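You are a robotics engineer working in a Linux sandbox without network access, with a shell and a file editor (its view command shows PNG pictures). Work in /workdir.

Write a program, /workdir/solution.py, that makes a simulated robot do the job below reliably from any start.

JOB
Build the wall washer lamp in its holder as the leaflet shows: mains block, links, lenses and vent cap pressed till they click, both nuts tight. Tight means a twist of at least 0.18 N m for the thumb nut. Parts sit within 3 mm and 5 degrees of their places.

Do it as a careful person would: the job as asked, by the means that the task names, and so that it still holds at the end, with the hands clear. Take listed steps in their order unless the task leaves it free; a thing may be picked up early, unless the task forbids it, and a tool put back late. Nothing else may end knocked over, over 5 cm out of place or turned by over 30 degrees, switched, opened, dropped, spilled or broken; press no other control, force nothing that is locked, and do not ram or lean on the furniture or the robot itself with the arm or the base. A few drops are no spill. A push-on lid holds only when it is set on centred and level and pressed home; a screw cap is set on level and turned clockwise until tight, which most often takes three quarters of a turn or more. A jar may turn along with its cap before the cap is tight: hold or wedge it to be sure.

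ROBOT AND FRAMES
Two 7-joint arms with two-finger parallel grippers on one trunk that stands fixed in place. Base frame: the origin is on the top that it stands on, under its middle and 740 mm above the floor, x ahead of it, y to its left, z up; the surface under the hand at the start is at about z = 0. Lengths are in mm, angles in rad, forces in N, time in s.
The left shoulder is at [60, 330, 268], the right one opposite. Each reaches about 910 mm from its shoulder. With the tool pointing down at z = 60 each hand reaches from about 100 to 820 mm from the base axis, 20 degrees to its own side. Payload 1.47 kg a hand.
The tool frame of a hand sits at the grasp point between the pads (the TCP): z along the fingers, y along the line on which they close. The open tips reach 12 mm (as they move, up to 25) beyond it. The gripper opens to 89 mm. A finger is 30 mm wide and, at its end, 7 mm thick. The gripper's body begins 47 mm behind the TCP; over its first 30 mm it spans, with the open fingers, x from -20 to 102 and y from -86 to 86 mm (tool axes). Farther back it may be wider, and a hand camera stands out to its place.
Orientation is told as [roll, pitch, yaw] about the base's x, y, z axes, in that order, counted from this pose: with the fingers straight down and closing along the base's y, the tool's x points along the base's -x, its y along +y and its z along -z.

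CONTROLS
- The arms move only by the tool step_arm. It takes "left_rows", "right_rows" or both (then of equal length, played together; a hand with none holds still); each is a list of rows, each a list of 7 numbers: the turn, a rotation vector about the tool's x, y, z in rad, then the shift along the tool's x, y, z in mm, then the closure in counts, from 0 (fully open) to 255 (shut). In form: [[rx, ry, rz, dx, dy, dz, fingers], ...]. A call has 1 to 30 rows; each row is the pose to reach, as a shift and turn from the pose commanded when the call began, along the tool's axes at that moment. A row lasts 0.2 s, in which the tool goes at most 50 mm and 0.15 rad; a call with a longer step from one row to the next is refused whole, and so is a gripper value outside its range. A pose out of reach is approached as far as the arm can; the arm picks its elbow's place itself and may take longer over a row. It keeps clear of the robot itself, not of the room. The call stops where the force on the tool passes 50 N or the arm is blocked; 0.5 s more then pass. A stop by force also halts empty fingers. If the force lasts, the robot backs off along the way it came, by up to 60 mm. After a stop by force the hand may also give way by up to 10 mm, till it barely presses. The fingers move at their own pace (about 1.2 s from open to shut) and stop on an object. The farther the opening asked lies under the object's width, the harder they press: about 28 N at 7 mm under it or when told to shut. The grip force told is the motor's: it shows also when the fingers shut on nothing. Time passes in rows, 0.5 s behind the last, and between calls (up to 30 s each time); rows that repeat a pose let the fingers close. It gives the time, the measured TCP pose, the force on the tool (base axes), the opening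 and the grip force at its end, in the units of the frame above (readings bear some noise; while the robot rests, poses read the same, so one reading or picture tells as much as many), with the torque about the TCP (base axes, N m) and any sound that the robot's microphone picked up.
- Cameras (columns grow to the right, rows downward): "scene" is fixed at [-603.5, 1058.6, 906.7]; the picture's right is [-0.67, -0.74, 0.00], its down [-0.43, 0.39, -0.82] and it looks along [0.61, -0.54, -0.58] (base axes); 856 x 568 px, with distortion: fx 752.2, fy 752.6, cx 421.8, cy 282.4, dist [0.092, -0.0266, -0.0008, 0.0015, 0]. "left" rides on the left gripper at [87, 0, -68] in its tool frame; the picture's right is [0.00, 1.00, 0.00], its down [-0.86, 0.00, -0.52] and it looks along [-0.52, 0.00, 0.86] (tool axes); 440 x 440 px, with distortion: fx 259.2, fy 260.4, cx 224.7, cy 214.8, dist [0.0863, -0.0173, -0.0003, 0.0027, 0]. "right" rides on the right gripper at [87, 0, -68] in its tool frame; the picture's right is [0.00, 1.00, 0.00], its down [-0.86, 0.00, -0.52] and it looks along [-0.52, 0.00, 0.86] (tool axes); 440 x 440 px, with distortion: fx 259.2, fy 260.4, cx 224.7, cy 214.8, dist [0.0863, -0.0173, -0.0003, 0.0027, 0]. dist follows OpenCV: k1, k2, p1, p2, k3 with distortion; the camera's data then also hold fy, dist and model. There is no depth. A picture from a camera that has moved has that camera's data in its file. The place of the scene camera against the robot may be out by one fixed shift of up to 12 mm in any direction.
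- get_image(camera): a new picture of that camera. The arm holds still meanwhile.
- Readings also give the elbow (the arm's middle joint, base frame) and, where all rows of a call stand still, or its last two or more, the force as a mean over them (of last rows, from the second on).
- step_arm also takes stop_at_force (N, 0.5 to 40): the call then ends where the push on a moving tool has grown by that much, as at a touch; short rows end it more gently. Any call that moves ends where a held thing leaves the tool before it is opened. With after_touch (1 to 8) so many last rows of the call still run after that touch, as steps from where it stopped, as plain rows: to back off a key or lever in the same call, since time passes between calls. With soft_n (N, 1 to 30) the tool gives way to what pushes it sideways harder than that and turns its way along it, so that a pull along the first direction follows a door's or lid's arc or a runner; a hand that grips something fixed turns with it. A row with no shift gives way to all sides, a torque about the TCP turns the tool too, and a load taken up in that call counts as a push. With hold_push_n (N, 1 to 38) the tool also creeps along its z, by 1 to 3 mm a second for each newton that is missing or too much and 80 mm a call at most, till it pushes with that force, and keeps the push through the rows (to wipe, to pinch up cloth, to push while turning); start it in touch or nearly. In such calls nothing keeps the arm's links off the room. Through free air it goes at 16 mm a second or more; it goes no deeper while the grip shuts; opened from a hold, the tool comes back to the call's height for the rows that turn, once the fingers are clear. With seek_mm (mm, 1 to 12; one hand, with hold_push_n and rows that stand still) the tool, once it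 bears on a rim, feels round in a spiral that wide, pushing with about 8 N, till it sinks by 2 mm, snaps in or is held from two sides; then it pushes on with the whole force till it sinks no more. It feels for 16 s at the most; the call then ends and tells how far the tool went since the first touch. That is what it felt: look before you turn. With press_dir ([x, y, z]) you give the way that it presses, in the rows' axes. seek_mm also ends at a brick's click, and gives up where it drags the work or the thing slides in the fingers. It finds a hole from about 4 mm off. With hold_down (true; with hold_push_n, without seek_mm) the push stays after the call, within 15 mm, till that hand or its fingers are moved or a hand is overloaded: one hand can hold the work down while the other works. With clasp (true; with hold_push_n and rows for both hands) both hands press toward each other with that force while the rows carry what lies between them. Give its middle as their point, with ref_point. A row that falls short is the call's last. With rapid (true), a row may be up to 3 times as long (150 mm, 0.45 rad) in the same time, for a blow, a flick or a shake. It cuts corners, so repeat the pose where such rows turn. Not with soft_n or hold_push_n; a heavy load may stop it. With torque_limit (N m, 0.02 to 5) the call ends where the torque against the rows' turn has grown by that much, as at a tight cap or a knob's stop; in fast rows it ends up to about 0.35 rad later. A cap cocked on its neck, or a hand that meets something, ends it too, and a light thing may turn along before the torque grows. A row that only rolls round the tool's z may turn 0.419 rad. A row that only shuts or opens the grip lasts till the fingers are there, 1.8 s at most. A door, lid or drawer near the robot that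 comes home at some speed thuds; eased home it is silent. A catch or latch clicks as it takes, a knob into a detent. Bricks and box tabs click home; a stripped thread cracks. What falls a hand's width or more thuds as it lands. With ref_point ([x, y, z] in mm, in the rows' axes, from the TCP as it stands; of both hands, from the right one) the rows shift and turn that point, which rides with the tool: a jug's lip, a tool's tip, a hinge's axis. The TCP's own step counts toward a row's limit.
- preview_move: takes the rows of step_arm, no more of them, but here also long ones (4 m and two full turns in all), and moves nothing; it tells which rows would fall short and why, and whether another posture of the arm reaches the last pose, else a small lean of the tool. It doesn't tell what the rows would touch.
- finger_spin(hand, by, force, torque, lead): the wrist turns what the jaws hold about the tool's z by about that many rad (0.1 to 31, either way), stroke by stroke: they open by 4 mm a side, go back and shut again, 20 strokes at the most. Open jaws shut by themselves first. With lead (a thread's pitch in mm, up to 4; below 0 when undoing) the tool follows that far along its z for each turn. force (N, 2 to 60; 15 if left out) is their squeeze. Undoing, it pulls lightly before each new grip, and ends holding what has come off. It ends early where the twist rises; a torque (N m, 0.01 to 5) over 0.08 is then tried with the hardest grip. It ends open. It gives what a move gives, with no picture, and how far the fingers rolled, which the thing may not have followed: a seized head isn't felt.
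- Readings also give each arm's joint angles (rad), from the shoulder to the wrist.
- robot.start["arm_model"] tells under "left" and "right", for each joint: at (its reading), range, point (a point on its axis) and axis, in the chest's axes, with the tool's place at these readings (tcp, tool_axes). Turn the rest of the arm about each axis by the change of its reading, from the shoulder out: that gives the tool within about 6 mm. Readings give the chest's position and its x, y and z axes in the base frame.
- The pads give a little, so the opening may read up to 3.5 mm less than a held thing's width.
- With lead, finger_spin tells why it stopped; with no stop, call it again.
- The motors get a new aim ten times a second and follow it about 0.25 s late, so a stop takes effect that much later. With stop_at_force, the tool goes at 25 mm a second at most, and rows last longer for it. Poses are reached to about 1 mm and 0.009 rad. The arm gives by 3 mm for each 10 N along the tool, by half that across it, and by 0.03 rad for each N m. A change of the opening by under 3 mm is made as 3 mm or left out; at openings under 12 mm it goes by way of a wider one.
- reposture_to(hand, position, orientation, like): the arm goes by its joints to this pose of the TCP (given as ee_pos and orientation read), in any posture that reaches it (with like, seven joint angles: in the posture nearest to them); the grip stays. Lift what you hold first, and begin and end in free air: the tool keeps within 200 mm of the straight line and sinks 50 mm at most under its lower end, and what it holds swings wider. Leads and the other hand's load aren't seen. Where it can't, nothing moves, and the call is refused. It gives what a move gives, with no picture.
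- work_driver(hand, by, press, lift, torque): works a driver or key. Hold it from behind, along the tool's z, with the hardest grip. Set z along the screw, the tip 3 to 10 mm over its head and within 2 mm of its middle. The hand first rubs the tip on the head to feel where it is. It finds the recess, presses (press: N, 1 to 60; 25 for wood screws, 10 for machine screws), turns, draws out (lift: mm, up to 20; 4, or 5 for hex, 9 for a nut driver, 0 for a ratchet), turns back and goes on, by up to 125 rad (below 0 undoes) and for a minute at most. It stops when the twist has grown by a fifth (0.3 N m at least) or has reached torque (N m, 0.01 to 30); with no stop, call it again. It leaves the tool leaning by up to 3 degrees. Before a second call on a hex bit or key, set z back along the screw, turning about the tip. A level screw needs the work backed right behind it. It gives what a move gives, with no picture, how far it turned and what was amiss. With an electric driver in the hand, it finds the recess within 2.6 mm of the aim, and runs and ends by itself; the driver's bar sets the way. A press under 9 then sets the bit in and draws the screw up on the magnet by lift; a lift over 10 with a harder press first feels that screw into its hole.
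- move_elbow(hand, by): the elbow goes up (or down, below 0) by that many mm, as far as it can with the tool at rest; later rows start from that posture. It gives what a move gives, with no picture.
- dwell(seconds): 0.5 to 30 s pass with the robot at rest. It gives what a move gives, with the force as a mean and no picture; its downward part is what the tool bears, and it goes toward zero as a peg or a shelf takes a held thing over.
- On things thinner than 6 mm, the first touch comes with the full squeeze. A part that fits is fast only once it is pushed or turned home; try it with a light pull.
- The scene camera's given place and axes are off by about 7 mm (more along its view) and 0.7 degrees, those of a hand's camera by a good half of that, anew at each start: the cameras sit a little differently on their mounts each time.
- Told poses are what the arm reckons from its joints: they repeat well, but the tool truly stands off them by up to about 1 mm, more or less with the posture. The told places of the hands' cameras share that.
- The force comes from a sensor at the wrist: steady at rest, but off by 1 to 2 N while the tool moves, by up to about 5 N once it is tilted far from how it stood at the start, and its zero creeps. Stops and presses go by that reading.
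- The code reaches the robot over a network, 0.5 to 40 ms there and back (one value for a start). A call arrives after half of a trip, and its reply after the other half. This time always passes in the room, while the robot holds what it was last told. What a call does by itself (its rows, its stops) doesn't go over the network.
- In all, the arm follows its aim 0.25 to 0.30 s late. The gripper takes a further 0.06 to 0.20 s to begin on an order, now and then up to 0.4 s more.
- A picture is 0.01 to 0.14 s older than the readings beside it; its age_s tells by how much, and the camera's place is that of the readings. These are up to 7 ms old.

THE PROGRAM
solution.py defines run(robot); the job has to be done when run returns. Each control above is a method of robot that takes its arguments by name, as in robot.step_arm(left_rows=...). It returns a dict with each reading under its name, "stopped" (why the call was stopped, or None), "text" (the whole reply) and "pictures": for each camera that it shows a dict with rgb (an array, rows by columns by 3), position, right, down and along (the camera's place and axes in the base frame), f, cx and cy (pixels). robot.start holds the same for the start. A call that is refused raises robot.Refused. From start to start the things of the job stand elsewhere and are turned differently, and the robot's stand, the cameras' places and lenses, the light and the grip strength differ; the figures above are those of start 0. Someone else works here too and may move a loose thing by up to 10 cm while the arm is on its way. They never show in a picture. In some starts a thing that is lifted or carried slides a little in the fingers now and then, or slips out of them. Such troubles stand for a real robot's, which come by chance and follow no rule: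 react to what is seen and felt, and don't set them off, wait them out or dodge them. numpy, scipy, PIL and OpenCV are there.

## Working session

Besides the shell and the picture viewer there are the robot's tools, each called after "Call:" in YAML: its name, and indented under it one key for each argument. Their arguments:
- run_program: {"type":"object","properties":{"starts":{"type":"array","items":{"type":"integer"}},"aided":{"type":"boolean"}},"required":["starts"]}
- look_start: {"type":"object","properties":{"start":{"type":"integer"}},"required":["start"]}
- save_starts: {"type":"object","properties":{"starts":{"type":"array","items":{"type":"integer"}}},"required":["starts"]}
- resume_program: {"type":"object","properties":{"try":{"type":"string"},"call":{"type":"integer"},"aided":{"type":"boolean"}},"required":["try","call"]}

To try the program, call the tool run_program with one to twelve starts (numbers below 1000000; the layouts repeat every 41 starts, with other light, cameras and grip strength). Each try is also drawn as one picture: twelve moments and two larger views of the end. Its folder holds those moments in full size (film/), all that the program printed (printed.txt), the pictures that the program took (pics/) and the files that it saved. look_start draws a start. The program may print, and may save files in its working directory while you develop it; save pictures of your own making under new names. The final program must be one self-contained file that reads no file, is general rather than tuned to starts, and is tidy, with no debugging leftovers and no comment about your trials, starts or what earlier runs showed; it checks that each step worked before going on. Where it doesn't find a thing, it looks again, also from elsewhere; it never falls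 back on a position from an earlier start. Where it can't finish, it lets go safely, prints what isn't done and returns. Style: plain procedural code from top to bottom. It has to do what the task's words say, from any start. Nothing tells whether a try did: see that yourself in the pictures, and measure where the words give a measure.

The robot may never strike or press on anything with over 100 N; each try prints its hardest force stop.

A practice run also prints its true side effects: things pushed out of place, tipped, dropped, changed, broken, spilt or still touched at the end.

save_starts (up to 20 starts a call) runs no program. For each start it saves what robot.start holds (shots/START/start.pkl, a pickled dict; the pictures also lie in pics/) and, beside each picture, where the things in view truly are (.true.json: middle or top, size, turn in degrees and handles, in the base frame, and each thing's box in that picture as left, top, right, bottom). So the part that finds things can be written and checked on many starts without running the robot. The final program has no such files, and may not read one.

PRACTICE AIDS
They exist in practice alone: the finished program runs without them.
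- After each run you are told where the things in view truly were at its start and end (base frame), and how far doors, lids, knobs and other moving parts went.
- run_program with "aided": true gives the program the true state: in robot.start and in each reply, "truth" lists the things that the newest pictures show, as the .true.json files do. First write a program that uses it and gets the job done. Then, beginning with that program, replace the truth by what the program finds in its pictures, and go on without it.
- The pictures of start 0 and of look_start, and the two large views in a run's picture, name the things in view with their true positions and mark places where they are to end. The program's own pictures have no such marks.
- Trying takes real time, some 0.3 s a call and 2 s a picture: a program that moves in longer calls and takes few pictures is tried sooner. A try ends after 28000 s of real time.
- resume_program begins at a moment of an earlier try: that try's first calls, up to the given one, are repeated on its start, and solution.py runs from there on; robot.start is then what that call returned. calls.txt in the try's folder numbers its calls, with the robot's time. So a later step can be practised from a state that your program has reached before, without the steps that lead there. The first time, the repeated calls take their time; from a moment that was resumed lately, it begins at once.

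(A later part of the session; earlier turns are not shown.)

```bash
cd /workdir && cat src/1_base* src/2_vision* src/3_room*
```

```text
"""Builds the wall washer lamp in its holder, in the order of the leaflet.

The hand cameras survey the bench and are calibrated on the coloured dots of
the lamp's base. Each part is then measured from close by, picked up, set on
its seat by touch, pressed or screwed home, and checked.

Poses are 4 x 4 matrices in the base frame (mm, rad). A part's frame lies at
the middle of its underside, with x along the lamp once it is built in. A
hand's frame lies at the TCP, with z up the wrist and x toward the camera. The
lamp's frame lies on the bench under the green dot, with x toward the blue dot.
"""
from functools import lru_cache
from itertools import islice, product
from types import SimpleNamespace as Record

import cv2
import numpy as np
from scipy import ndimage
from scipy.optimize import least_squares
from scipy.spatial.transform import Rotation

PI = np.pi


class Failed(Exception):
    """A step did not work."""


# ---------------------------------------------------------------- geometry

def wrap(angle):
    return (angle + PI) % (2 * PI) - PI


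def frame(x=0.0, y=0.0, z=0.0, heading=0.0, tilt=0.0, roll=0.0):
    """The pose that is rolled about x, tilted about y, turned about z and then shifted."""
    (ch, ct, cr), (sh, st, sr) = np.cos([heading, tilt, roll]), np.sin([heading, tilt, roll])
    return np.array([[ch * ct, ch * st * sr - sh * cr, ch * st * cr + sh * sr, x],
                     [sh * ct, sh * st * sr + ch * cr, sh * st * cr - ch * sr, y],
                     [-st, ct * sr, ct * cr, z],
                     [0, 0, 0, 1]])


def inverse(pose):
    return np.linalg.inv(pose)


def place(pose, points):
    return np.asarray(points, float) @ pose[:3, :3].T + pose[:3, 3]


def heading_of(pose):
    return np.arctan2(pose[1, 0], pose[0, 0])


def lean_of(pose):
    return np.arccos(np.clip(pose[2, 2], -1, 1))


def shifted(pose, x=0.0, y=0.0, z=0.0):
    return frame(x, y, z) @ pose


def distance(a, b):
    return np.linalg.norm(a[:2, 3] - b[:2, 3])


def disc(radius, z, x=0.0, y=0.0, count=32):
    angle = np.arange(count) * 2 * PI / count
    return np.c_[x + radius * np.cos(angle), y + radius * np.sin(angle), np.full(count, z)]


def oblong(length, width, z, x=0.0, y=0.0):
    return np.array([[1, 1, 0], [-1, 1, 0], [-1, -1, 0], [1, -1, 0]]) * [length / 2, width / 2, 0] + [x, y, z]


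def prism(outline, *levels):
    """A convex body from (size ..., z) levels of a disc or an oblong."""
    return np.vstack([outline(*level) for level in levels])


# ---------------------------------------------------------------- the lamp and its parts

PLATE, STUD_TOP, LAMP_MIDDLE = 24.0, 83.0, -43.0
DOTS = {"red": -62.0, "green": 0.0, "blue": 62.0}
STUDS = (-191.0, 105.0)
WINDOWS = [x - LAMP_MIDDLE for x in DOTS.values()]


def shape(colour, bodies, marks, turns=1):
    """Convex bodies, outlines on the upper side, and how many turns about z look alike (0: all)."""
    points = np.vstack(bodies)
    return Record(colour=colour, bodies=bodies, marks=marks, turns=turns, points=points,
                  height=points[:, 2].max(), radius=np.hypot(*points[:, :2].T).max())


def module_shape(colour):
    return shape(colour, [prism(oblong, (50, 42, 0), (50, 42, 9)), prism(disc, (10, 9), (10, 12), (8, 14))],
                 [disc(5.5, 14), disc(2.4, 9, -18, 15), disc(2.4, 9, 18, -15)], 2)


SHAPES = {
    "driver": shape("pale", [prism(oblong, (41, 40, 0, -4), (41, 40, 20.5, -4), (38, 37, 22, -4)),
                             prism(oblong, (8, 40, 0, 20.5), (8, 40, 9, 20.5))], [oblong(6, 12, 9, 21)]),
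    "mains block": shape("orange", [prism(oblong, (16, 36, 0), (16, 36, 17), (14, 34, 18))],
                         [disc(3, 18, 0, y) for y in (-11, 0, 11)], 2),
    "red module": module_shape("red"),
    "green module": module_shape("green"),
    "blue module": module_shape("blue"),
    "link": shape("yellow", [prism(oblong, (20, 16, 0), (20, 16, 13.2), (18.4, 14.4, 14))], [oblong(4, 9.4, 14)], 2),
    "reflector": shape("dark", [prism(disc, (19, 0), (19, 19.5), (18.5, 20))], [disc(15.5, 20)], 0),
    "lens": shape("pale", [prism(disc, (14.5, 0), (19, 4), (19, 12), (5, 16))], [], 0),
    "nut": shape("pale", [prism(disc, (8, 0), (12.6, 6), (12.6, 18))], [disc(4.3, 18)], 0),
    "vent cap": shape("pale", [prism(disc, (11, 0), (11, 13), (8, 16))], [], 0),
    "cover": shape("plain", [prism(oblong, (320.5, 58, 0), (320.5, 58, 41.4)), prism(disc, (5, 41.4, -90), (5, 50.5, -90))],
                   [disc(15.4, 41.4, x) for x in WINDOWS] + [disc(4.2, 41.4, x) for x in (-148, 148)]),
    "pins": shape(None, [disc(1.8, 7, 0, y) for y in (-11, 11)], []),
    "dot": shape(None, [disc(7.9, 0)], [], 0),
    "post": shape(None, [prism(oblong, (8, 15, 0), (8, 15, 9))], []),
    "stud": shape(None, [disc(4, 0)], [], 0),
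    "spigot": shape(None, [disc(5, 0)], [disc(2.45, 0)], 0),
}


# ---------------------------------------------------------------- pictures

def make_view(picture, mount):
    """A picture with its camera, whose told place is corrected by the mount's shift and turn."""
    told = np.eye(4)
    told[:3] = np.column_stack([picture[key] for key in ("right", "down", "along", "position")])
    view = Record(rgb=np.asarray(picture["rgb"], np.float32), told=told, colours=None,
                  focal=np.array([picture["f"], picture.get("fy", picture["f"])]),
                  centre=np.array([picture["cx"], picture["cy"]]),
                  dist=np.array(picture.get("dist", np.zeros(5)), float))
    view.pose = told @ frame(*mount)
    return view


def project(view, points):
    local = (np.asarray(points, float) - view.pose[:3, 3]) @ view.pose[:3, :3]
    depth = np.maximum(local[..., 2], 1e-3)
    x, y = np.clip(local[..., 0] / depth, -1.3, 1.3), np.clip(local[..., 1] / depth, -1.3, 1.3)
    k1, k2, p1, p2, k3 = view.dist
    r2 = x * x + y * y
    gain = 1 + r2 * (k1 + r2 * (k2 + r2 * k3))
    bent = np.stack([x * gain + 2 * p1 * x * y + p2 * (r2 + 2 * x * x),
                     y * gain + p1 * (r2 + 2 * y * y) + 2 * p2 * x * y], -1)
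    return bent * view.focal + view.centre


def on_level(view, points, z):
    """Where the camera's lines of sight through the points meet the level z."""
    eye = view.pose[:3, 3]
    return eye + (points - eye) * ((z - eye[2]) / (points[..., 2] - eye[2]))[..., None]


def sample(image, pixels):
    pixels = np.asarray(pixels, np.float32)
    grid = pixels if pixels.ndim == 3 else pixels[None]
    values = cv2.remap(image, grid[..., 0], grid[..., 1], cv2.INTER_LINEAR, borderMode=cv2.BORDER_REPLICATE)
    return values if pixels.ndim == 3 else values[0]


def in_picture(view, pixels, margin=2):
    return ((pixels >= margin) & (pixels <= np.array(view.rgb.shape[1::-1]) - 1 - margin)).all(-1)


def in_clear_sight(view, pixels):
    """In the picture and away from the corners that the open fingers take up."""
    offset = (pixels - view.centre) / view.focal
    return in_picture(view, pixels) & ~((offset[..., 1] > 0.19) & (abs(offset[..., 0]) > 0.36))


def ramp(value, low, high):
    return np.clip((value - low) / (high - low), 0, 1)


def colour_maps(view):
    """For each colour name, how much each pixel has that colour (0 to 1)."""
    if view.colours is None:
        hue, saturation, value = cv2.split(cv2.cvtColor(cv2.GaussianBlur(view.rgb, (0, 0), 0.7), cv2.COLOR_RGB2HSV))
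        greenish = (abs(hue - 160) < 25) & (saturation > 0.3) & (value > 20)
        mat = [np.median(channel[greenish]) if greenish.mean() > 0.02 else usual
               for channel, usual in ((hue, 160), (saturation, 0.6), (value, 80))]

        def band(low, high):
            off = abs((hue - (low + high) / 2 + 180) % 360 - 180) - (high - low) / 2
            return ramp(off, 3, -3) * ramp(saturation, 0.25, 0.4) * ramp(value, 12, 28)

        grey = ramp(saturation / mat[1], 0.62, 0.42)
        view.colours = {
            "red": band(-25, 10), "orange": band(11, 33), "yellow": band(34, 70), "blue": band(200, 245),
            "green": band(95, mat[0] - 15) * ramp(value / mat[2], 0.4, 0.7),
            "mat": ramp(abs(hue - mat[0]), 22, 14) * (1 - grey),
            "dark": np.maximum(grey, ramp(value / mat[2], 0.55, 0.35)),
            "plain": grey, "pale": grey * ramp(value / mat[2], 0.55, 0.95), "value": value / mat[2]}
    return view.colours


def level_grid(centre, half, step, z):
    """Points of the level z around a centre; columns run along x, rows along y."""
    ticks = np.arange(-int(half / step), int(half / step) + 1) * step
    x, y = np.meshgrid(centre[0] + ticks, centre[1] + ticks)
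    return np.dstack([x, y, np.full(x.shape, z)])


def fill_hull(image, points, value=1):
    hull = cv2.convexHull(np.round(np.asarray(points) * 16).astype(np.int32))
    cv2.fillConvexPoly(image, hull, value, shift=4)


# ---------------------------------------------------------------- fitting shapes to pictures

def along_outline(view, corners, spacing=1.5):
    """Points along a closed outline, about a spacing apart in the picture, with their normals there."""
    pixels = project(view, corners)
    sides = np.roll(pixels, -1, 0) - pixels
    lengths = np.maximum(np.linalg.norm(sides, axis=1), 1e-6)
    ends = np.cumsum(lengths)
    count = int(np.clip(ends[-1] / spacing, 8, 260))
    at = (np.arange(count) + 0.5) * ends[-1] / count
    side = np.searchsorted(ends, at)
    part = 1 - (ends[side] - at) / lengths[side]
    points = corners[side] + (np.roll(corners, -1, 0) - corners)[side] * part[:, None]
    return points, sides[side][:, ::-1] * [1, -1] / lengths[side][:, None]


def model_edges(view, form, pose):
    """The edges that a shape shows in a view: points in its own frame, normals, and which are marks."""
    bodies = [place(pose, body) for body in form.bodies]
    pixels = [project(view, body).astype(np.float32) for body in bodies]
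    edges = []
    for body, own in zip(bodies, pixels):
        points, normals = along_outline(view, body[cv2.convexHull(own, returnPoints=False)[:, 0]])
        free = np.ones(len(points), bool)
        for other in pixels:
            if other is not own:
                hull = cv2.convexHull(other)
                free &= [cv2.pointPolygonTest(hull, tuple(pixel), True) < -0.2 for pixel in project(view, points)]
        edges.append((points[free], normals[free], np.zeros(free.sum(), bool)))
    sight = view.pose[:3, 3] - pose[:3, 3]
    if sight @ pose[:3, 2] > 0.3 * np.linalg.norm(sight):
        for mark in form.marks:
            points, normals = along_outline(view, place(pose, mark), 1.0)
            edges.append((points, normals, np.ones(len(points), bool)))
    points, normals, marks = (np.concatenate(column) for column in zip(*edges))
    seen = in_picture(view, project(view, points), 4)
    return place(inverse(pose), points[seen]), normals[seen], marks[seen]


def edge_offsets(view, pixels, normals, reach):
    """How far along each normal the nearest strong edge lies, and how distinct it is (0 to 1)."""
    steps = np.arange(-reach - 1, reach + 1.01, 0.5)
    line = pixels[:, None] + normals[:, None] * steps[:, None]
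    side = (normals[:, ::-1] * [1, -1])[:, None]
    profile = sum(sample(view.rgb, line + side * k) for k in (-1, 0, 1)) / 3
    slope = np.linalg.norm(profile[:, 2:] - profile[:, :-2], axis=2)
    before, middle, after = slope[:, :-2], slope[:, 1:-1], slope[:, 2:]
    peak = (middle >= before) & (middle > after)
    merit = peak * np.sqrt(middle) * np.exp(-0.6 * (steps[2:-2] / reach) ** 2)
    best = np.arange(len(pixels)), merit.argmax(1)
    bend = np.minimum(before[best] - 2 * middle[best] + after[best], -1e-3)
    offsets = steps[2:-2][best[1]] + np.clip(0.25 * (before[best] - after[best]) / bend, -0.5, 0.5)
    level = np.linalg.norm(profile[:, 2:-2][best], axis=1)
    return offsets, peak[best] * ramp(middle[best] / (level + 70), 0.025, 0.075)


def fit_edges(view, form, pose, free, reaches=(4, 3, 2, 1.5, 1.5), axes=None):
    """Moves a pose along the free ones of (x, y, z, heading, tilt, roll) till the shape's edges meet
    the picture's. Returns the pose and the shares of the outline and of the marks that are met."""
    axes = np.eye(4) if axes is None else axes
    units = np.diag([1, 1, 1, 0.02, 0.02, 0.02])[list(free)]
    outline = marks = 0.0
    for reach in reaches:
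        points, normals, is_mark = model_edges(view, form, pose)
        if len(points) < 8:
            return pose, 0.0, 0.0
        pivot = axes.copy()
        pivot[:3, 3] = place(pose, [0, 0, form.height / 2])
        local = inverse(pivot) @ pose
        pixels = project(view, place(pose, points))
        offsets, distinct = edge_offsets(view, pixels, normals, reach)
        slopes = np.column_stack([((project(view, place(pivot @ frame(*unit) @ local, points)) - pixels)
                                   * normals).sum(1) for unit in units])
        step = np.zeros(len(units))
        for width in (reach, reach / 2, reach / 3, reach / 3):
            weights = distinct / (1 + ((offsets - slopes @ step) / width) ** 2) ** 2
            step = np.linalg.solve(slopes.T * weights @ slopes + 0.2 * np.eye(len(units)), slopes.T * weights @ offsets)
        pose = pivot @ frame(*(step @ units)) @ local
        met = distinct * ramp(abs(offsets - slopes @ step), 1.4, 0.7)
        outline = met[~is_mark].mean() if (~is_mark).any() else met.mean()
        marks = met[is_mark].mean() if is_mark.any() else outline
    return pose, outline, marks


def pixel_size(view, point):
    return np.linalg.norm(point - view.pose[:3, 3]) / view.focal[0]


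def colour_matches(view, form, guess, reach, headings):
    """For each heading, the pose near the guess at which the shape covers most of its colour and is
    rimmed by least of it: a list of (merit, pose)."""
    step = max(0.7, 0.8 * pixel_size(view, guess[:3, 3]), form.radius / 90)
    middle = place(guess, [0, 0, form.height / 2])
    rim = int(round(max(4 / step, 3)))
    half = int((form.radius * 1.25 + form.height) / step) + rim
    grid = level_grid(middle, reach + half * step, step, middle[2])
    pixels = project(view, grid)
    colour = sample(colour_maps(view)[form.colour], pixels) * in_picture(view, pixels, 0)
    matches = []
    for heading in headings:
        pose = frame(*middle, heading) @ frame(*-middle) @ guess
        inside = np.zeros((2 * half + 1,) * 2, np.uint8)
        for body in form.bodies:
            fill_hull(inside, (on_level(view, place(pose, body), middle[2]) - middle)[:, :2] / step + half)
        around = cv2.dilate(inside, cv2.getStructuringElement(cv2.MORPH_ELLIPSE, (2 * rim + 1,) * 2)) - inside
        kernel = (inside / inside.sum() - 0.7 * around / max(around.sum(), 1)).astype(np.float32)
        response = cv2.matchTemplate(colour.astype(np.float32), kernel, cv2.TM_CCORR)
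        _, merit, _, (column, row) = cv2.minMaxLoc(response)
        matches.append((merit, shifted(pose, *(grid[row + half, column + half] - middle))))
    return matches


def mean_at(view, name, pose, points):
    return float(sample(colour_maps(view)[name], project(view, place(pose, points))).mean())


def likeness(view, kind, pose):
    """Whether the top shows what tells this kind, so turned, from things of its size and colour (0 to 1)."""
    def darker(inner, outer):
        return ramp(mean_at(view, "value", pose, inner) / mean_at(view, "value", pose, outer), 0.95, 0.7)

    if kind == "driver":
        pad = sample(view.rgb, project(view, place(pose, oblong(1, 5, 9, 22)))).mean(0)
        return ramp((pad[0] - pad[2]) / (pad.max() + 20), -0.05, 0.15)
    if kind == "link":
        return darker(oblong(0.5, 5, 14), oblong(12, 5, 14))
    if kind == "nut":
        return darker(disc(1.5, 18), disc(8, 18))
    if kind == "vent cap":
        return 1 - darker(disc(1.5, 16), disc(6, 16))
    if kind == "lens":
        return 1 - darker(disc(17, 12), disc(21.5, 12)) if mean_at(view, "mat", pose, disc(5, 14)) < 0.5 else 0.0
    if kind == "reflector":
        return ramp(mean_at(view, "value", pose, disc(17.8, 20)), 1.5, 1.1)
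    if kind.endswith("module"):
        return ramp(mean_at(view, "plain", pose, disc(7.8, 14)), 0.05, 0.4)
    return 1.0


def locate(view, kind, guess, reach):
    """Looks for an upright part within reach of the guess. Returns (merit from 0 to 1, pose)."""
    form = SHAPES[kind]
    step = min(PI / 18, 6 / form.radius)
    headings = np.arange(0, 2 * PI / form.turns - 1e-6, step) if form.turns else np.zeros(1)
    matches = colour_matches(view, form, guess, reach, headings)
    best, tried = (0.0, guess), []
    for index in np.argsort([-merit for merit, _ in matches]):
        cover, pose = matches[index]
        turn = headings[index] * form.turns
        if cover < 0.2 or any(abs(wrap(turn - other)) < 0.8 * form.turns for other in tried):
            continue
        tried.append(turn)
        pose, outline, marks = fit_edges(view, form, pose, (0, 1, 3) if form.turns else (0, 1))
        merit = ramp(cover, 0.1, 0.7) * (0.7 * outline + 0.3 * marks) * (0.5 + 0.5 * likeness(view, kind, pose))
        if merit > best[0]:
            best = merit, pose
    return best


# ---------------------------------------------------------------- obstacles

def block(pose, length, width, height, rounding=0.0):
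    """A box that stands on the pose, with its upright edges rounded."""
    half = np.array([length, width, height]) / 2
    return Record(centre=place(pose, [0, 0, half[2]]), axes=pose[:3, :3], half=half, rounding=rounding,
                  extent=abs(pose[:3, :3]) @ half)


def pillar(pose, radius, height):
    return block(pose, 2 * radius, 2 * radius, height, radius)


def shape_blocks(form, pose):
    blocks = []
    for body in form.bodies:
        low, high = body.min(0), body.max(0)
        foot = pose @ frame(*(low + high)[:2] / 2, low[2])
        blocks.append(block(foot, *(high - low), (high - low)[0] / 2 if len(body) > 16 else 0.0))
    return blocks


def robot_blocks(arms):
    """The mast between the arms and the arms' columns with their flanges."""
    blocks = [pillar(frame(), 55, 700)]
    for arm in arms:
        blocks += [pillar(frame(*arm.shoulder[:2]), 48, 330), pillar(frame(*arm.shoulder[:2]), 63, 12)]
    return blocks


def lamp_blocks(lamp):
    return ([block(lamp @ frame(LAMP_MIDDLE), 356, 94, PLATE), block(lamp @ frame(LAMP_MIDDLE), 280, 42, PLATE + 18)]
            + [pillar(lamp @ frame(x), 7, STUD_TOP) for x in STUDS])


def low_obstacles(bench, besides=None):
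    """The lamp as far as it is built, and the loose parts."""
    blocks = [] if bench.lamp is None else lamp_blocks(bench.lamp)
    for part in bench.built + bench.loose:
        if part is not besides:
            blocks += shape_blocks(SHAPES[part.kind], part.pose)
    return blocks


def gap(obstacles, points, enough=30.0):
    """The least distance from the points to the obstacles, negative inside one."""
    least, low, high = enough, points.min(0), points.max(0)
    for obstacle in obstacles:
        near, far = obstacle.centre - obstacle.extent - least, obstacle.centre + obstacle.extent + least
        if (far < low).any() or (near > high).any():
            continue
        close = points[((points > near) & (points < far)).all(1)]
        if len(close):
            out = abs((close - obstacle.centre) @ obstacle.axes) - obstacle.half
            flat = out[:, :2] + obstacle.rounding
            side = np.hypot(*np.maximum(flat, 0).T) + np.minimum(flat.max(1), 0) - obstacle.rounding
            apart = np.hypot(np.maximum(side, 0), np.maximum(out[:, 2], 0)) + np.minimum(np.maximum(side, out[:, 2]), 0)
            least = min(least, apart.min())
            if least < 0:
                break
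    return least


def box_surface(x, y, z, spacing):
    """Points on the faces of the box that spans the three ranges."""
    ticks = [np.linspace(low, high, int(np.ceil((high - low) / spacing)) + 1) for low, high in (x, y, z)]
    points = np.stack(np.meshgrid(*ticks), -1).reshape(-1, 3)
    return points[(points == [x[0], y[0], z[0]]).any(1) | (points == [x[1], y[1], z[1]]).any(1)]


def tip_length(opening):
    """How far the fingertips reach beyond the TCP."""
    return np.interp(opening, [0, 19, 33, 44, 54, 68, 88.8], [24.7, 25.1, 24.7, 23.8, 22.3, 19.3, 12.2])


@lru_cache(maxsize=None)
def hand_points(opening):
    """Points on the fingers, the gripper's body, the camera and the wrist, in the hand's frame."""
    half, tip = opening / 2, -tip_length(opening)
    finger = np.vstack([box_surface((-15, 15), (half, half + 7), (tip, tip + 10), 7),
                        box_surface((-15, 15), (half, half + 13), (tip + 10, 20), 10),
                        *(box_surface((-16, 16), (half, min(half + out, 86)), (z, z + 12), 16)
                          for out, z in ((24, 20), (40, 32), (54, 44), (54, 62)))])
    body = np.vstack([box_surface((-37, 37), (-54, 54), (47, 120), 19), box_surface((-60, -37), (-30, 30), (80, 120), 20),
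                      box_surface((76, 110), (-14, 14), (64, 98), 12), box_surface((37, 110), (-20, 20), (98, 125), 20),
                      *(disc(48, z, count=16) for z in range(130, 300, 28))])
    return np.vstack([finger, finger * [1, -1, 1], body])
```

```bash
cd /workdir && cat src/4_arm* src/5_find*
```

```text
# ---------------------------------------------------------------- moving the arms

WIDE_OPEN = 88.8
CAMERA_AHEAD, CAMERA_UP, CAMERA_TILT = 87.0, 68.0, 0.545
UPPER_ARM, FOREARM, WRIST_OFFSET, HAND_LENGTH = 297.7, 351.2, 76.0, 247.0


def make_arm(bench, name, side):
    shoulder = np.add(bench.reply["chest position"], bench.reply["arm_model"][name]["point"][0])
    return Record(bench=bench, name=name, side=side, shoulder=shoulder, mount=np.zeros(6),
                  opening=WIDE_OPEN, held=None, parked=False)


def reading(arm, name):
    return np.float64(arm.bench.reply[f"{arm.name}_{name}"])


def hand_pose(arm):
    roll, pitch, yaw = reading(arm, "orientation")
    return frame(*reading(arm, "ee_pos"), yaw, pitch, roll) @ frame(heading=PI)


def angles_of(pose):
    return Rotation.from_matrix(pose[:3, :3]).as_euler("ZYX")


def polar(arm, pose):
    """A hand's pose as bearing and distance from its arm's column, height, wrist turn, tilt and roll."""
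    x, y = pose[:2, 3] - arm.shoulder[:2]
    heading, tilt, roll = angles_of(pose)
    bearing = np.arctan2(y, x)
    return np.array([bearing, np.hypot(x, y), pose[2, 3], wrap(heading - bearing), tilt, roll])


def from_polar(arm, bearing, radius, z, turn=0.0, tilt=0.0, roll=0.0):
    x, y = arm.shoulder[:2] + radius * np.array([np.cos(bearing), np.sin(bearing)])
    return frame(x, y, z, bearing + turn, tilt, roll)


def wrist_of(arm, pose):
    """From the shoulder to the wrist joint."""
    up = pose[:3, 2]
    top = pose[:3, 3] + HAND_LENGTH * up - arm.shoulder
    outward = top * [1, 1, 0] - up * (top[:2] @ up[:2])
    return top - WRIST_OFFSET * outward / np.linalg.norm(outward)


def reach_left(arm, pose):
    """About how many mm the arm has to spare in this pose; negative where it is out of reach."""
    wrist = wrist_of(arm, pose)
    span = np.linalg.norm(wrist)
    x, y = pose[:2, 3] - arm.shoulder[:2]
    turn = wrap(heading_of(pose) - np.arctan2(y, x))
    return min(span - 138, 644 - span, np.hypot(*wrist[:2]) - 40, 150 * (2.45 - abs(turn)))


def easy_posture(arm, pose):
    """Joint angles near the pose with the elbow upright over the line to the hand."""
    wrist = wrist_of(arm, pose)
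    span = np.linalg.norm(wrist)
    lift = np.arccos(np.clip((UPPER_ARM ** 2 + span ** 2 - FOREARM ** 2) / (2 * UPPER_ARM * span), -1, 1))
    bend = np.arccos(np.clip((span ** 2 - UPPER_ARM ** 2 - FOREARM ** 2) / (2 * UPPER_ARM * FOREARM), -1, 1))
    shoulder, elbow = np.arccos(wrist[2] / span) - lift - 0.177, bend + 0.4
    bearing, _, _, turn, _, _ = polar(arm, pose)
    return [-arm.side * bearing, shoulder, 0.0, elbow, 0.0, PI - shoulder - elbow, arm.side * turn]


def reposture(arm, pose):
    """Goes by the joints to a pose high above the bench. Returns whether the robot found a way."""
    orientation = angles_of(pose @ frame(heading=PI))[::-1]
    try:
        arm.bench.reply = arm.bench.robot.reposture_to(
            hand=arm.name, position=pose[:3, 3].tolist(), orientation=orientation.tolist(),
            like=[float(angle) for angle in easy_posture(arm, pose)])
    except arm.bench.robot.Refused:
        return False
    return True


def has_hold(arm):
    return abs(reading(arm, "grip_width") - arm.held.width) < 4.5


def play(arm, poses, **options):
    """Moves the hand through the poses, one row for each. Returns why it was stopped, if it was."""
    closure = int(np.clip(round(255 * (1 - arm.opening / WIDE_OPEN)), 0, 255))
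    for first in range(0, len(poses), 20):
        back, rows = inverse(hand_pose(arm)), []
        for pose in poses[first:first + 20]:
            step = back @ pose
            turn = Rotation.from_matrix(step[:3, :3]).as_rotvec()
            rows.append((np.r_[turn, step[:3, 3]] * [1, -1, -1, 1, -1, -1]).tolist() + [closure])
        reply = arm.bench.reply = arm.bench.robot.step_arm(**{f"{arm.name}_rows": rows}, **options)
        arm.bench.heard += " ".join(line for line in reply["text"].splitlines() if line.startswith("heard"))
        if arm.held and not has_hold(arm):
            raise Failed(f"the {arm.held.kind} left the fingers")
        if reply["stopped"]:
            return reply["stopped"]
    return None


def set_opening(arm, opening):
    arm.opening = min(opening, WIDE_OPEN)
    play(arm, [hand_pose(arm)] * 2)


def turn_between(a, b):
    return np.arccos(np.clip((np.trace(a[:3, :3].T @ b[:3, :3]) - 1) / 2, -1, 1))


def arc(arm, start, end, bulge=0.0, stride=40.0):
    """Poses from start to end, a stride apart at most, that swing round the arm's column."""
    first, last = polar(arm, start), polar(arm, end)

    def at(parts):
        return [from_polar(arm, *(first + (last - first) * t + [0, bulge * np.sin(PI * t), 0, 0, 0, 0])) for t in parts]

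    coarse = at(np.linspace(0, 1, 9))
    pace = max(max(np.linalg.norm(b[:3, 3] - a[:3, 3]) / stride, turn_between(a, b) / (0.13 * stride / 40))
               for a, b in zip(coarse, coarse[1:]))
    steps = np.r_[0.5, np.ones(int(8 * pace)), 0.5]
    return at(np.cumsum(steps) / steps.sum())


def carried_points(arm):
    opening = max(arm.opening, reading(arm, "grip_width"))
    points = hand_points(int(round(opening)))
    if arm.held:
        hull = SHAPES[arm.held.kind].points
        points = np.vstack([points, place(arm.held.in_hand, box_surface(*zip(hull.min(0), hull.max(0)), 9))])
    return points


def is_free(bench, poses, points, room, besides=None):
    """Whether the points keep this much room from the bench and what lies on it, in all the poses."""
    cloud = np.vstack([place(pose, points) for pose in poses])
    return (cloud[:, 2].min() > room and gap(bench.tall, cloud, 1) > 0
            and gap(low_obstacles(bench, besides), cloud, room + 1) > room)


def at_least(pose, z):
    return shifted(pose, z=max(z - pose[2, 3], 0))


def find_way(arm, goal):
    """The lowest free way to the goal: straight up, round the column, straight down."""
    start, points = hand_pose(arm), carried_points(arm)
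    for level in min(start[2, 3], goal[2, 3]) + np.r_[0:120:15, 120:390:45]:
        rise, fall = at_least(start, level), at_least(goal, level)
        if not is_free(arm.bench, [fall], points, 10):
            continue
        for bulge in (0, 70, -70):
            poses = arc(arm, rise, fall, bulge, 18)
            if min(reach_left(arm, pose) for pose in poses) > min(reach_left(arm, start), 0) - 4 \
                    and is_free(arm.bench, poses, points, 10):
                return [(start, rise, 0), (rise, fall, bulge), (fall, goal, 0)]
    raise Failed(f"no free way for the {arm.name} hand")


def travel(arm, goal):
    """Takes the hand to the goal through free air, with the other arm out of the way."""
    for other in arm.bench.arms:
        if other is not arm and not other.parked:
            other.parked = True
            go(other, parking_pose(other))
    arm.parked = False
    go(arm, goal)


def go(arm, goal):
    for start, end, bulge in find_way(arm, goal):
        if np.linalg.norm(end[:3, 3] - start[:3, 3]) > 0.5 or turn_between(start, end) > 0.01:
            stopped = play(arm, arc(arm, start, end, bulge, 30 if arm.held else 42) + [end])
            if stopped or np.linalg.norm(hand_pose(arm)[:3, 3] - end[:3, 3]) > 6:
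                raise Failed(f"the {arm.name} hand did not get through ({stopped})")


def parking_pose(arm):
    return from_polar(arm, arm.side * 1.15, 320, 330)


def settle(arm, goal, within=0.3, lever=40.0):
    """Corrects the hand's pose till it is off sideways by less than this, also at the lever's end."""
    for _ in range(5):
        pose = hand_pose(arm)
        tips = place(pose, [0, 0, -25]) - place(goal, [0, 0, -25])
        twist = lever * abs(wrap(heading_of(pose) - heading_of(goal)))
        if max(np.hypot(*tips[:2]), twist, abs(tips[2]) / 3, 25 * turn_between(pose, goal)) < within:
            return
        play(arm, [goal] * 2)


def lower(arm, depth, force=4.0, stride=1.0):
    """Goes straight down by the depth or till the hand touches something. Returns whether it did."""
    pose = hand_pose(arm)
    steps = np.linspace(0, depth, int(np.ceil(abs(depth) / stride)) + 1)[1:]
    return play(arm, [shifted(pose, z=-step) for step in steps], stop_at_force=force) is not None


def rise(arm, height, stride=12.0):
    pose = hand_pose(arm)
    play(arm, [shifted(pose, z=step) for step in np.linspace(0, height, int(np.ceil(height / stride)) + 1)[1:]])


def take_view(arm):
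    return make_view(arm.bench.robot.get_image(camera=arm.name)["pictures"][arm.name], arm.mount)


# ---------------------------------------------------------------- finding things

SMALL_PARTS = {"driver": 21, "mains block": 9, "red module": 22, "green module": 22, "blue module": 22,
               "link": 8.5, "reflector": 19, "lens": 18.5, "nut": 13, "vent cap": 11}


def spots(view, inside, outside, radius, z):
    """Where a disc of this radius on the level z shows the one colour map and its rim the other,
    as a list of (merit, point), best first."""
    eye, along = view.pose[:3, 3], view.pose[:3, 2]
    height = eye[2] - z
    step = max(height / view.focal[0], radius / 8)
    middle = eye + along * height / max(-along[2], 0.5)
    grid = level_grid(middle, min(1.7 * height, 480), step, z)
    pixels = project(view, grid)
    seen = in_picture(view, pixels).astype(np.float32)
    ticks = np.arange(-int((radius + 14) / step), int((radius + 14) / step) + 1) * step
    out = np.hypot(*np.meshgrid(ticks, ticks)) - radius

    def mean(image, mask):
        return cv2.filter2D(image, -1, (mask / mask.sum()).astype(np.float32), borderType=cv2.BORDER_CONSTANT)

    core, rim = out < 0, (out > 3) & (out < 12)
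    merit = (mean(sample(inside, pixels) * seen, core) * mean(sample(outside, pixels) * seen, rim)
             / np.maximum(mean(seen, rim), 0.7))
    peaks = (merit == ndimage.maximum_filter(merit, int(2 * radius / step) | 1)) & (merit > 0.15)
    return sorted(zip(merit[peaks], grid[peaks]), key=lambda spot: -spot[0])


def rows_of_three(first, second, third):
    """Poses of the rows of three spots that lie 62 mm apart, one from each list, with their merits."""
    rows = []
    for (a, start), (b, middle), (c, end) in product(first[:8], second[:8], third[:8]):
        if abs(np.linalg.norm(end - start) - 124) < 10 and np.linalg.norm((start + end) / 2 - middle) < 5:
            rows.append((a * b * c, frame(*middle[:2], 0, np.arctan2(*(end - start)[1::-1]))))
    return rows


def dot_spots(view, colour):
    colours = colour_maps(view)
    return spots(view, np.maximum(colours[colour], colours["mat"] * (colour == "green")), colours["pale"], 7.5, PLATE)


def find_lamp(views):
    rows = [row for view in views for row in rows_of_three(*(dot_spots(view, colour) for colour in DOTS))]
    return max(rows, key=lambda row: row[0])[1] if rows else None


def find_cover(view):
    """The cover, from its three windows: a list of (merit, pose) with one entry at most."""
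    colours, form = colour_maps(view), SHAPES["cover"]
    windows = spots(view, np.maximum(1 - colours["plain"], ramp(colours["value"], 0.45, 0.3)), colours["plain"], 14, 41.4)
    found = []
    for _, row in rows_of_three(windows, windows, windows):
        pose = row @ frame(-WINDOWS[1])
        body, beyond = (project(view, place(pose, oblong(40, 30, 41.4, x))) for x in (-125, 211))
        shows = [np.mean(sample(colours["plain"], ends) - 0.5) * in_clear_sight(view, ends).mean() for ends in (body, beyond)]
        if shows[0] - shows[1] > 0.2 and mean_at(view, "value", pose, disc(8, 41.4, WINDOWS[1])) < 0.8:
            pose, outline, marks = fit_edges(view, form, pose, (0, 1, 3))
            found.append(((outline + marks) / 2, pose))
    return sorted(found, key=lambda entry: -entry[0])[:1]


def hidden(view, obstacles, point):
    """Whether one of the obstacles stands between the camera and the point, or on the point."""
    return gap(obstacles, np.linspace(point, view.pose[:3, 3], 60), 1) < 0


def apartness(view, form, pose):
    """How much of what lies just around a part is the mat or its tape marks (0 to 1)."""
    points, normals, is_mark = model_edges(view, form, pose)
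    pixels = project(view, place(pose, points)) + normals * (2 + 3 / pixel_size(view, pose[:3, 3]))
    pixels = pixels[~is_mark & in_clear_sight(view, pixels)]
    colours = colour_maps(view)
    return sample(np.maximum(colours["mat"], colours["yellow"]), pixels).mean() if len(pixels) > 8 else 0.0


def sightings(bench, view):
    """The upright loose parts that a view shows on the mat, as records of kind, pose and merit."""
    colours = colour_maps(view)
    blockers = bench.tall + lamp_blocks(bench.lamp)[:1]
    covers = [Record(kind="cover", pose=pose, merit=merit) for merit, pose in find_cover(view)
              if not any(part.kind == "cover" for part in bench.built)]
    for part in covers or [part for part in bench.loose if part.kind == "cover"]:
        blockers = blockers + shape_blocks(SHAPES["cover"], part.pose)
    seen = []
    for kind, radius in SMALL_PARTS.items():
        form = SHAPES[kind]
        ground = np.maximum(colours["mat"], colours["yellow"] * (form.colour != "yellow"))
        for merit, point in spots(view, colours[form.colour], ground, radius, form.height / 2):
            if merit > 0.22 and on_bench(bench, point) and in_clear_sight(view, project(view, point)) \
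                    and not hidden(view, blockers, point):
                merit, pose = locate(view, kind, frame(*point[:2]), 9)
                seen.append(Record(kind=kind, pose=pose, merit=merit * ramp(apartness(view, form, pose), 0.5, 0.8)))
    parts = []
    for part in sorted(seen, key=lambda part: -part.merit):
        if part.merit > 0.3 and all(distance(part.pose, other.pose) > 20 for other in parts):
            parts.append(part)
    for part in parts + covers:
        part.coarseness = pixel_size(view, part.pose[:3, 3])
    return parts + covers


def on_bench(bench, point, within=720):
    along, across, _ = place(inverse(bench.lamp), point)
    return abs(along - LAMP_MIDDLE) < within and abs(across) < 450


def shows_bare(view, part):
    """Whether the view shows that the part is not where it is thought to be."""
    form, colours = SHAPES[part.kind], colour_maps(view)
    pixels = project(view, place(part.pose, form.bodies[0].mean(0) + 0.7 * (form.bodies[0] - form.bodies[0].mean(0))))
    pixels = pixels[in_clear_sight(view, pixels)]
    return len(pixels) > len(form.bodies[0]) / 2 and sample(colours["mat"], pixels).mean() > 0.8


def take_in(bench, view):
    """Brings the list of loose parts up to date with a view. Returns the parts that it shows."""
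    parts = sightings(bench, view)
    bench.loose = [part for part in bench.loose if not shows_bare(view, part)]
    for part in parts:
        rivals = [other for other in bench.loose if (other.kind == "cover") == (part.kind == "cover")
                  and (distance(part.pose, other.pose) < 20 or part.kind == "cover")]
        if all(trust(part) > trust(other) or (other.kind == part.kind and distance(part.pose, other.pose) > 8)
               for other in rivals):
            bench.loose = [other for other in bench.loose if all(other is not rival for rival in rivals)] + [part]
    return parts


def trust(part):
    return part.merit / part.coarseness ** 0.5


def furniture(bench, views):
    """Obstacles for the leaning leaflet and the bin behind the lamp, from the mat that they hide."""
    grid = level_grid(place(bench.lamp, [LAMP_MIDDLE, 0, 0]), 760, 4, 0)
    bare, shown = np.zeros(grid.shape[:2], bool), {"pale": 0, "blue": 0}
    for view in views:
        pixels = project(view, grid)
        seen = in_clear_sight(view, pixels)
        bare |= seen & (sample(colour_maps(view)["mat"], pixels) > 0.7)
        shown = {colour: share + seen * sample(colour_maps(view)[colour], pixels) for colour, share in shown.items()}
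    behind = (grid[..., 0] > bench.lamp[0, 3] + 170) & (grid[..., 0] < bench.lamp[0, 3] + 420)
    regions, count = ndimage.label(ndimage.binary_opening(behind & ~bare, np.ones((21, 21))))
    blocks = []
    for label in range(1, count + 1):
        x, y, _ = grid[regions == label].T
        front = x < np.percentile(x, 1) + 40
        left, right = y[front].max() + 8, y[front].min() - 8
        foot = frame(np.percentile(x, 1) - 8, (left + right) / 2)
        if (shown["blue"][regions == label] > 0.5).mean() > 0.3:
            blocks.append(block(foot @ frame(120), 240, left - right, 130))
        elif left - right > 300:
            blocks += [block(foot @ frame(tilt=0.45) @ frame(100, 0, -60), 200, left - right, 380)]
    return blocks
```

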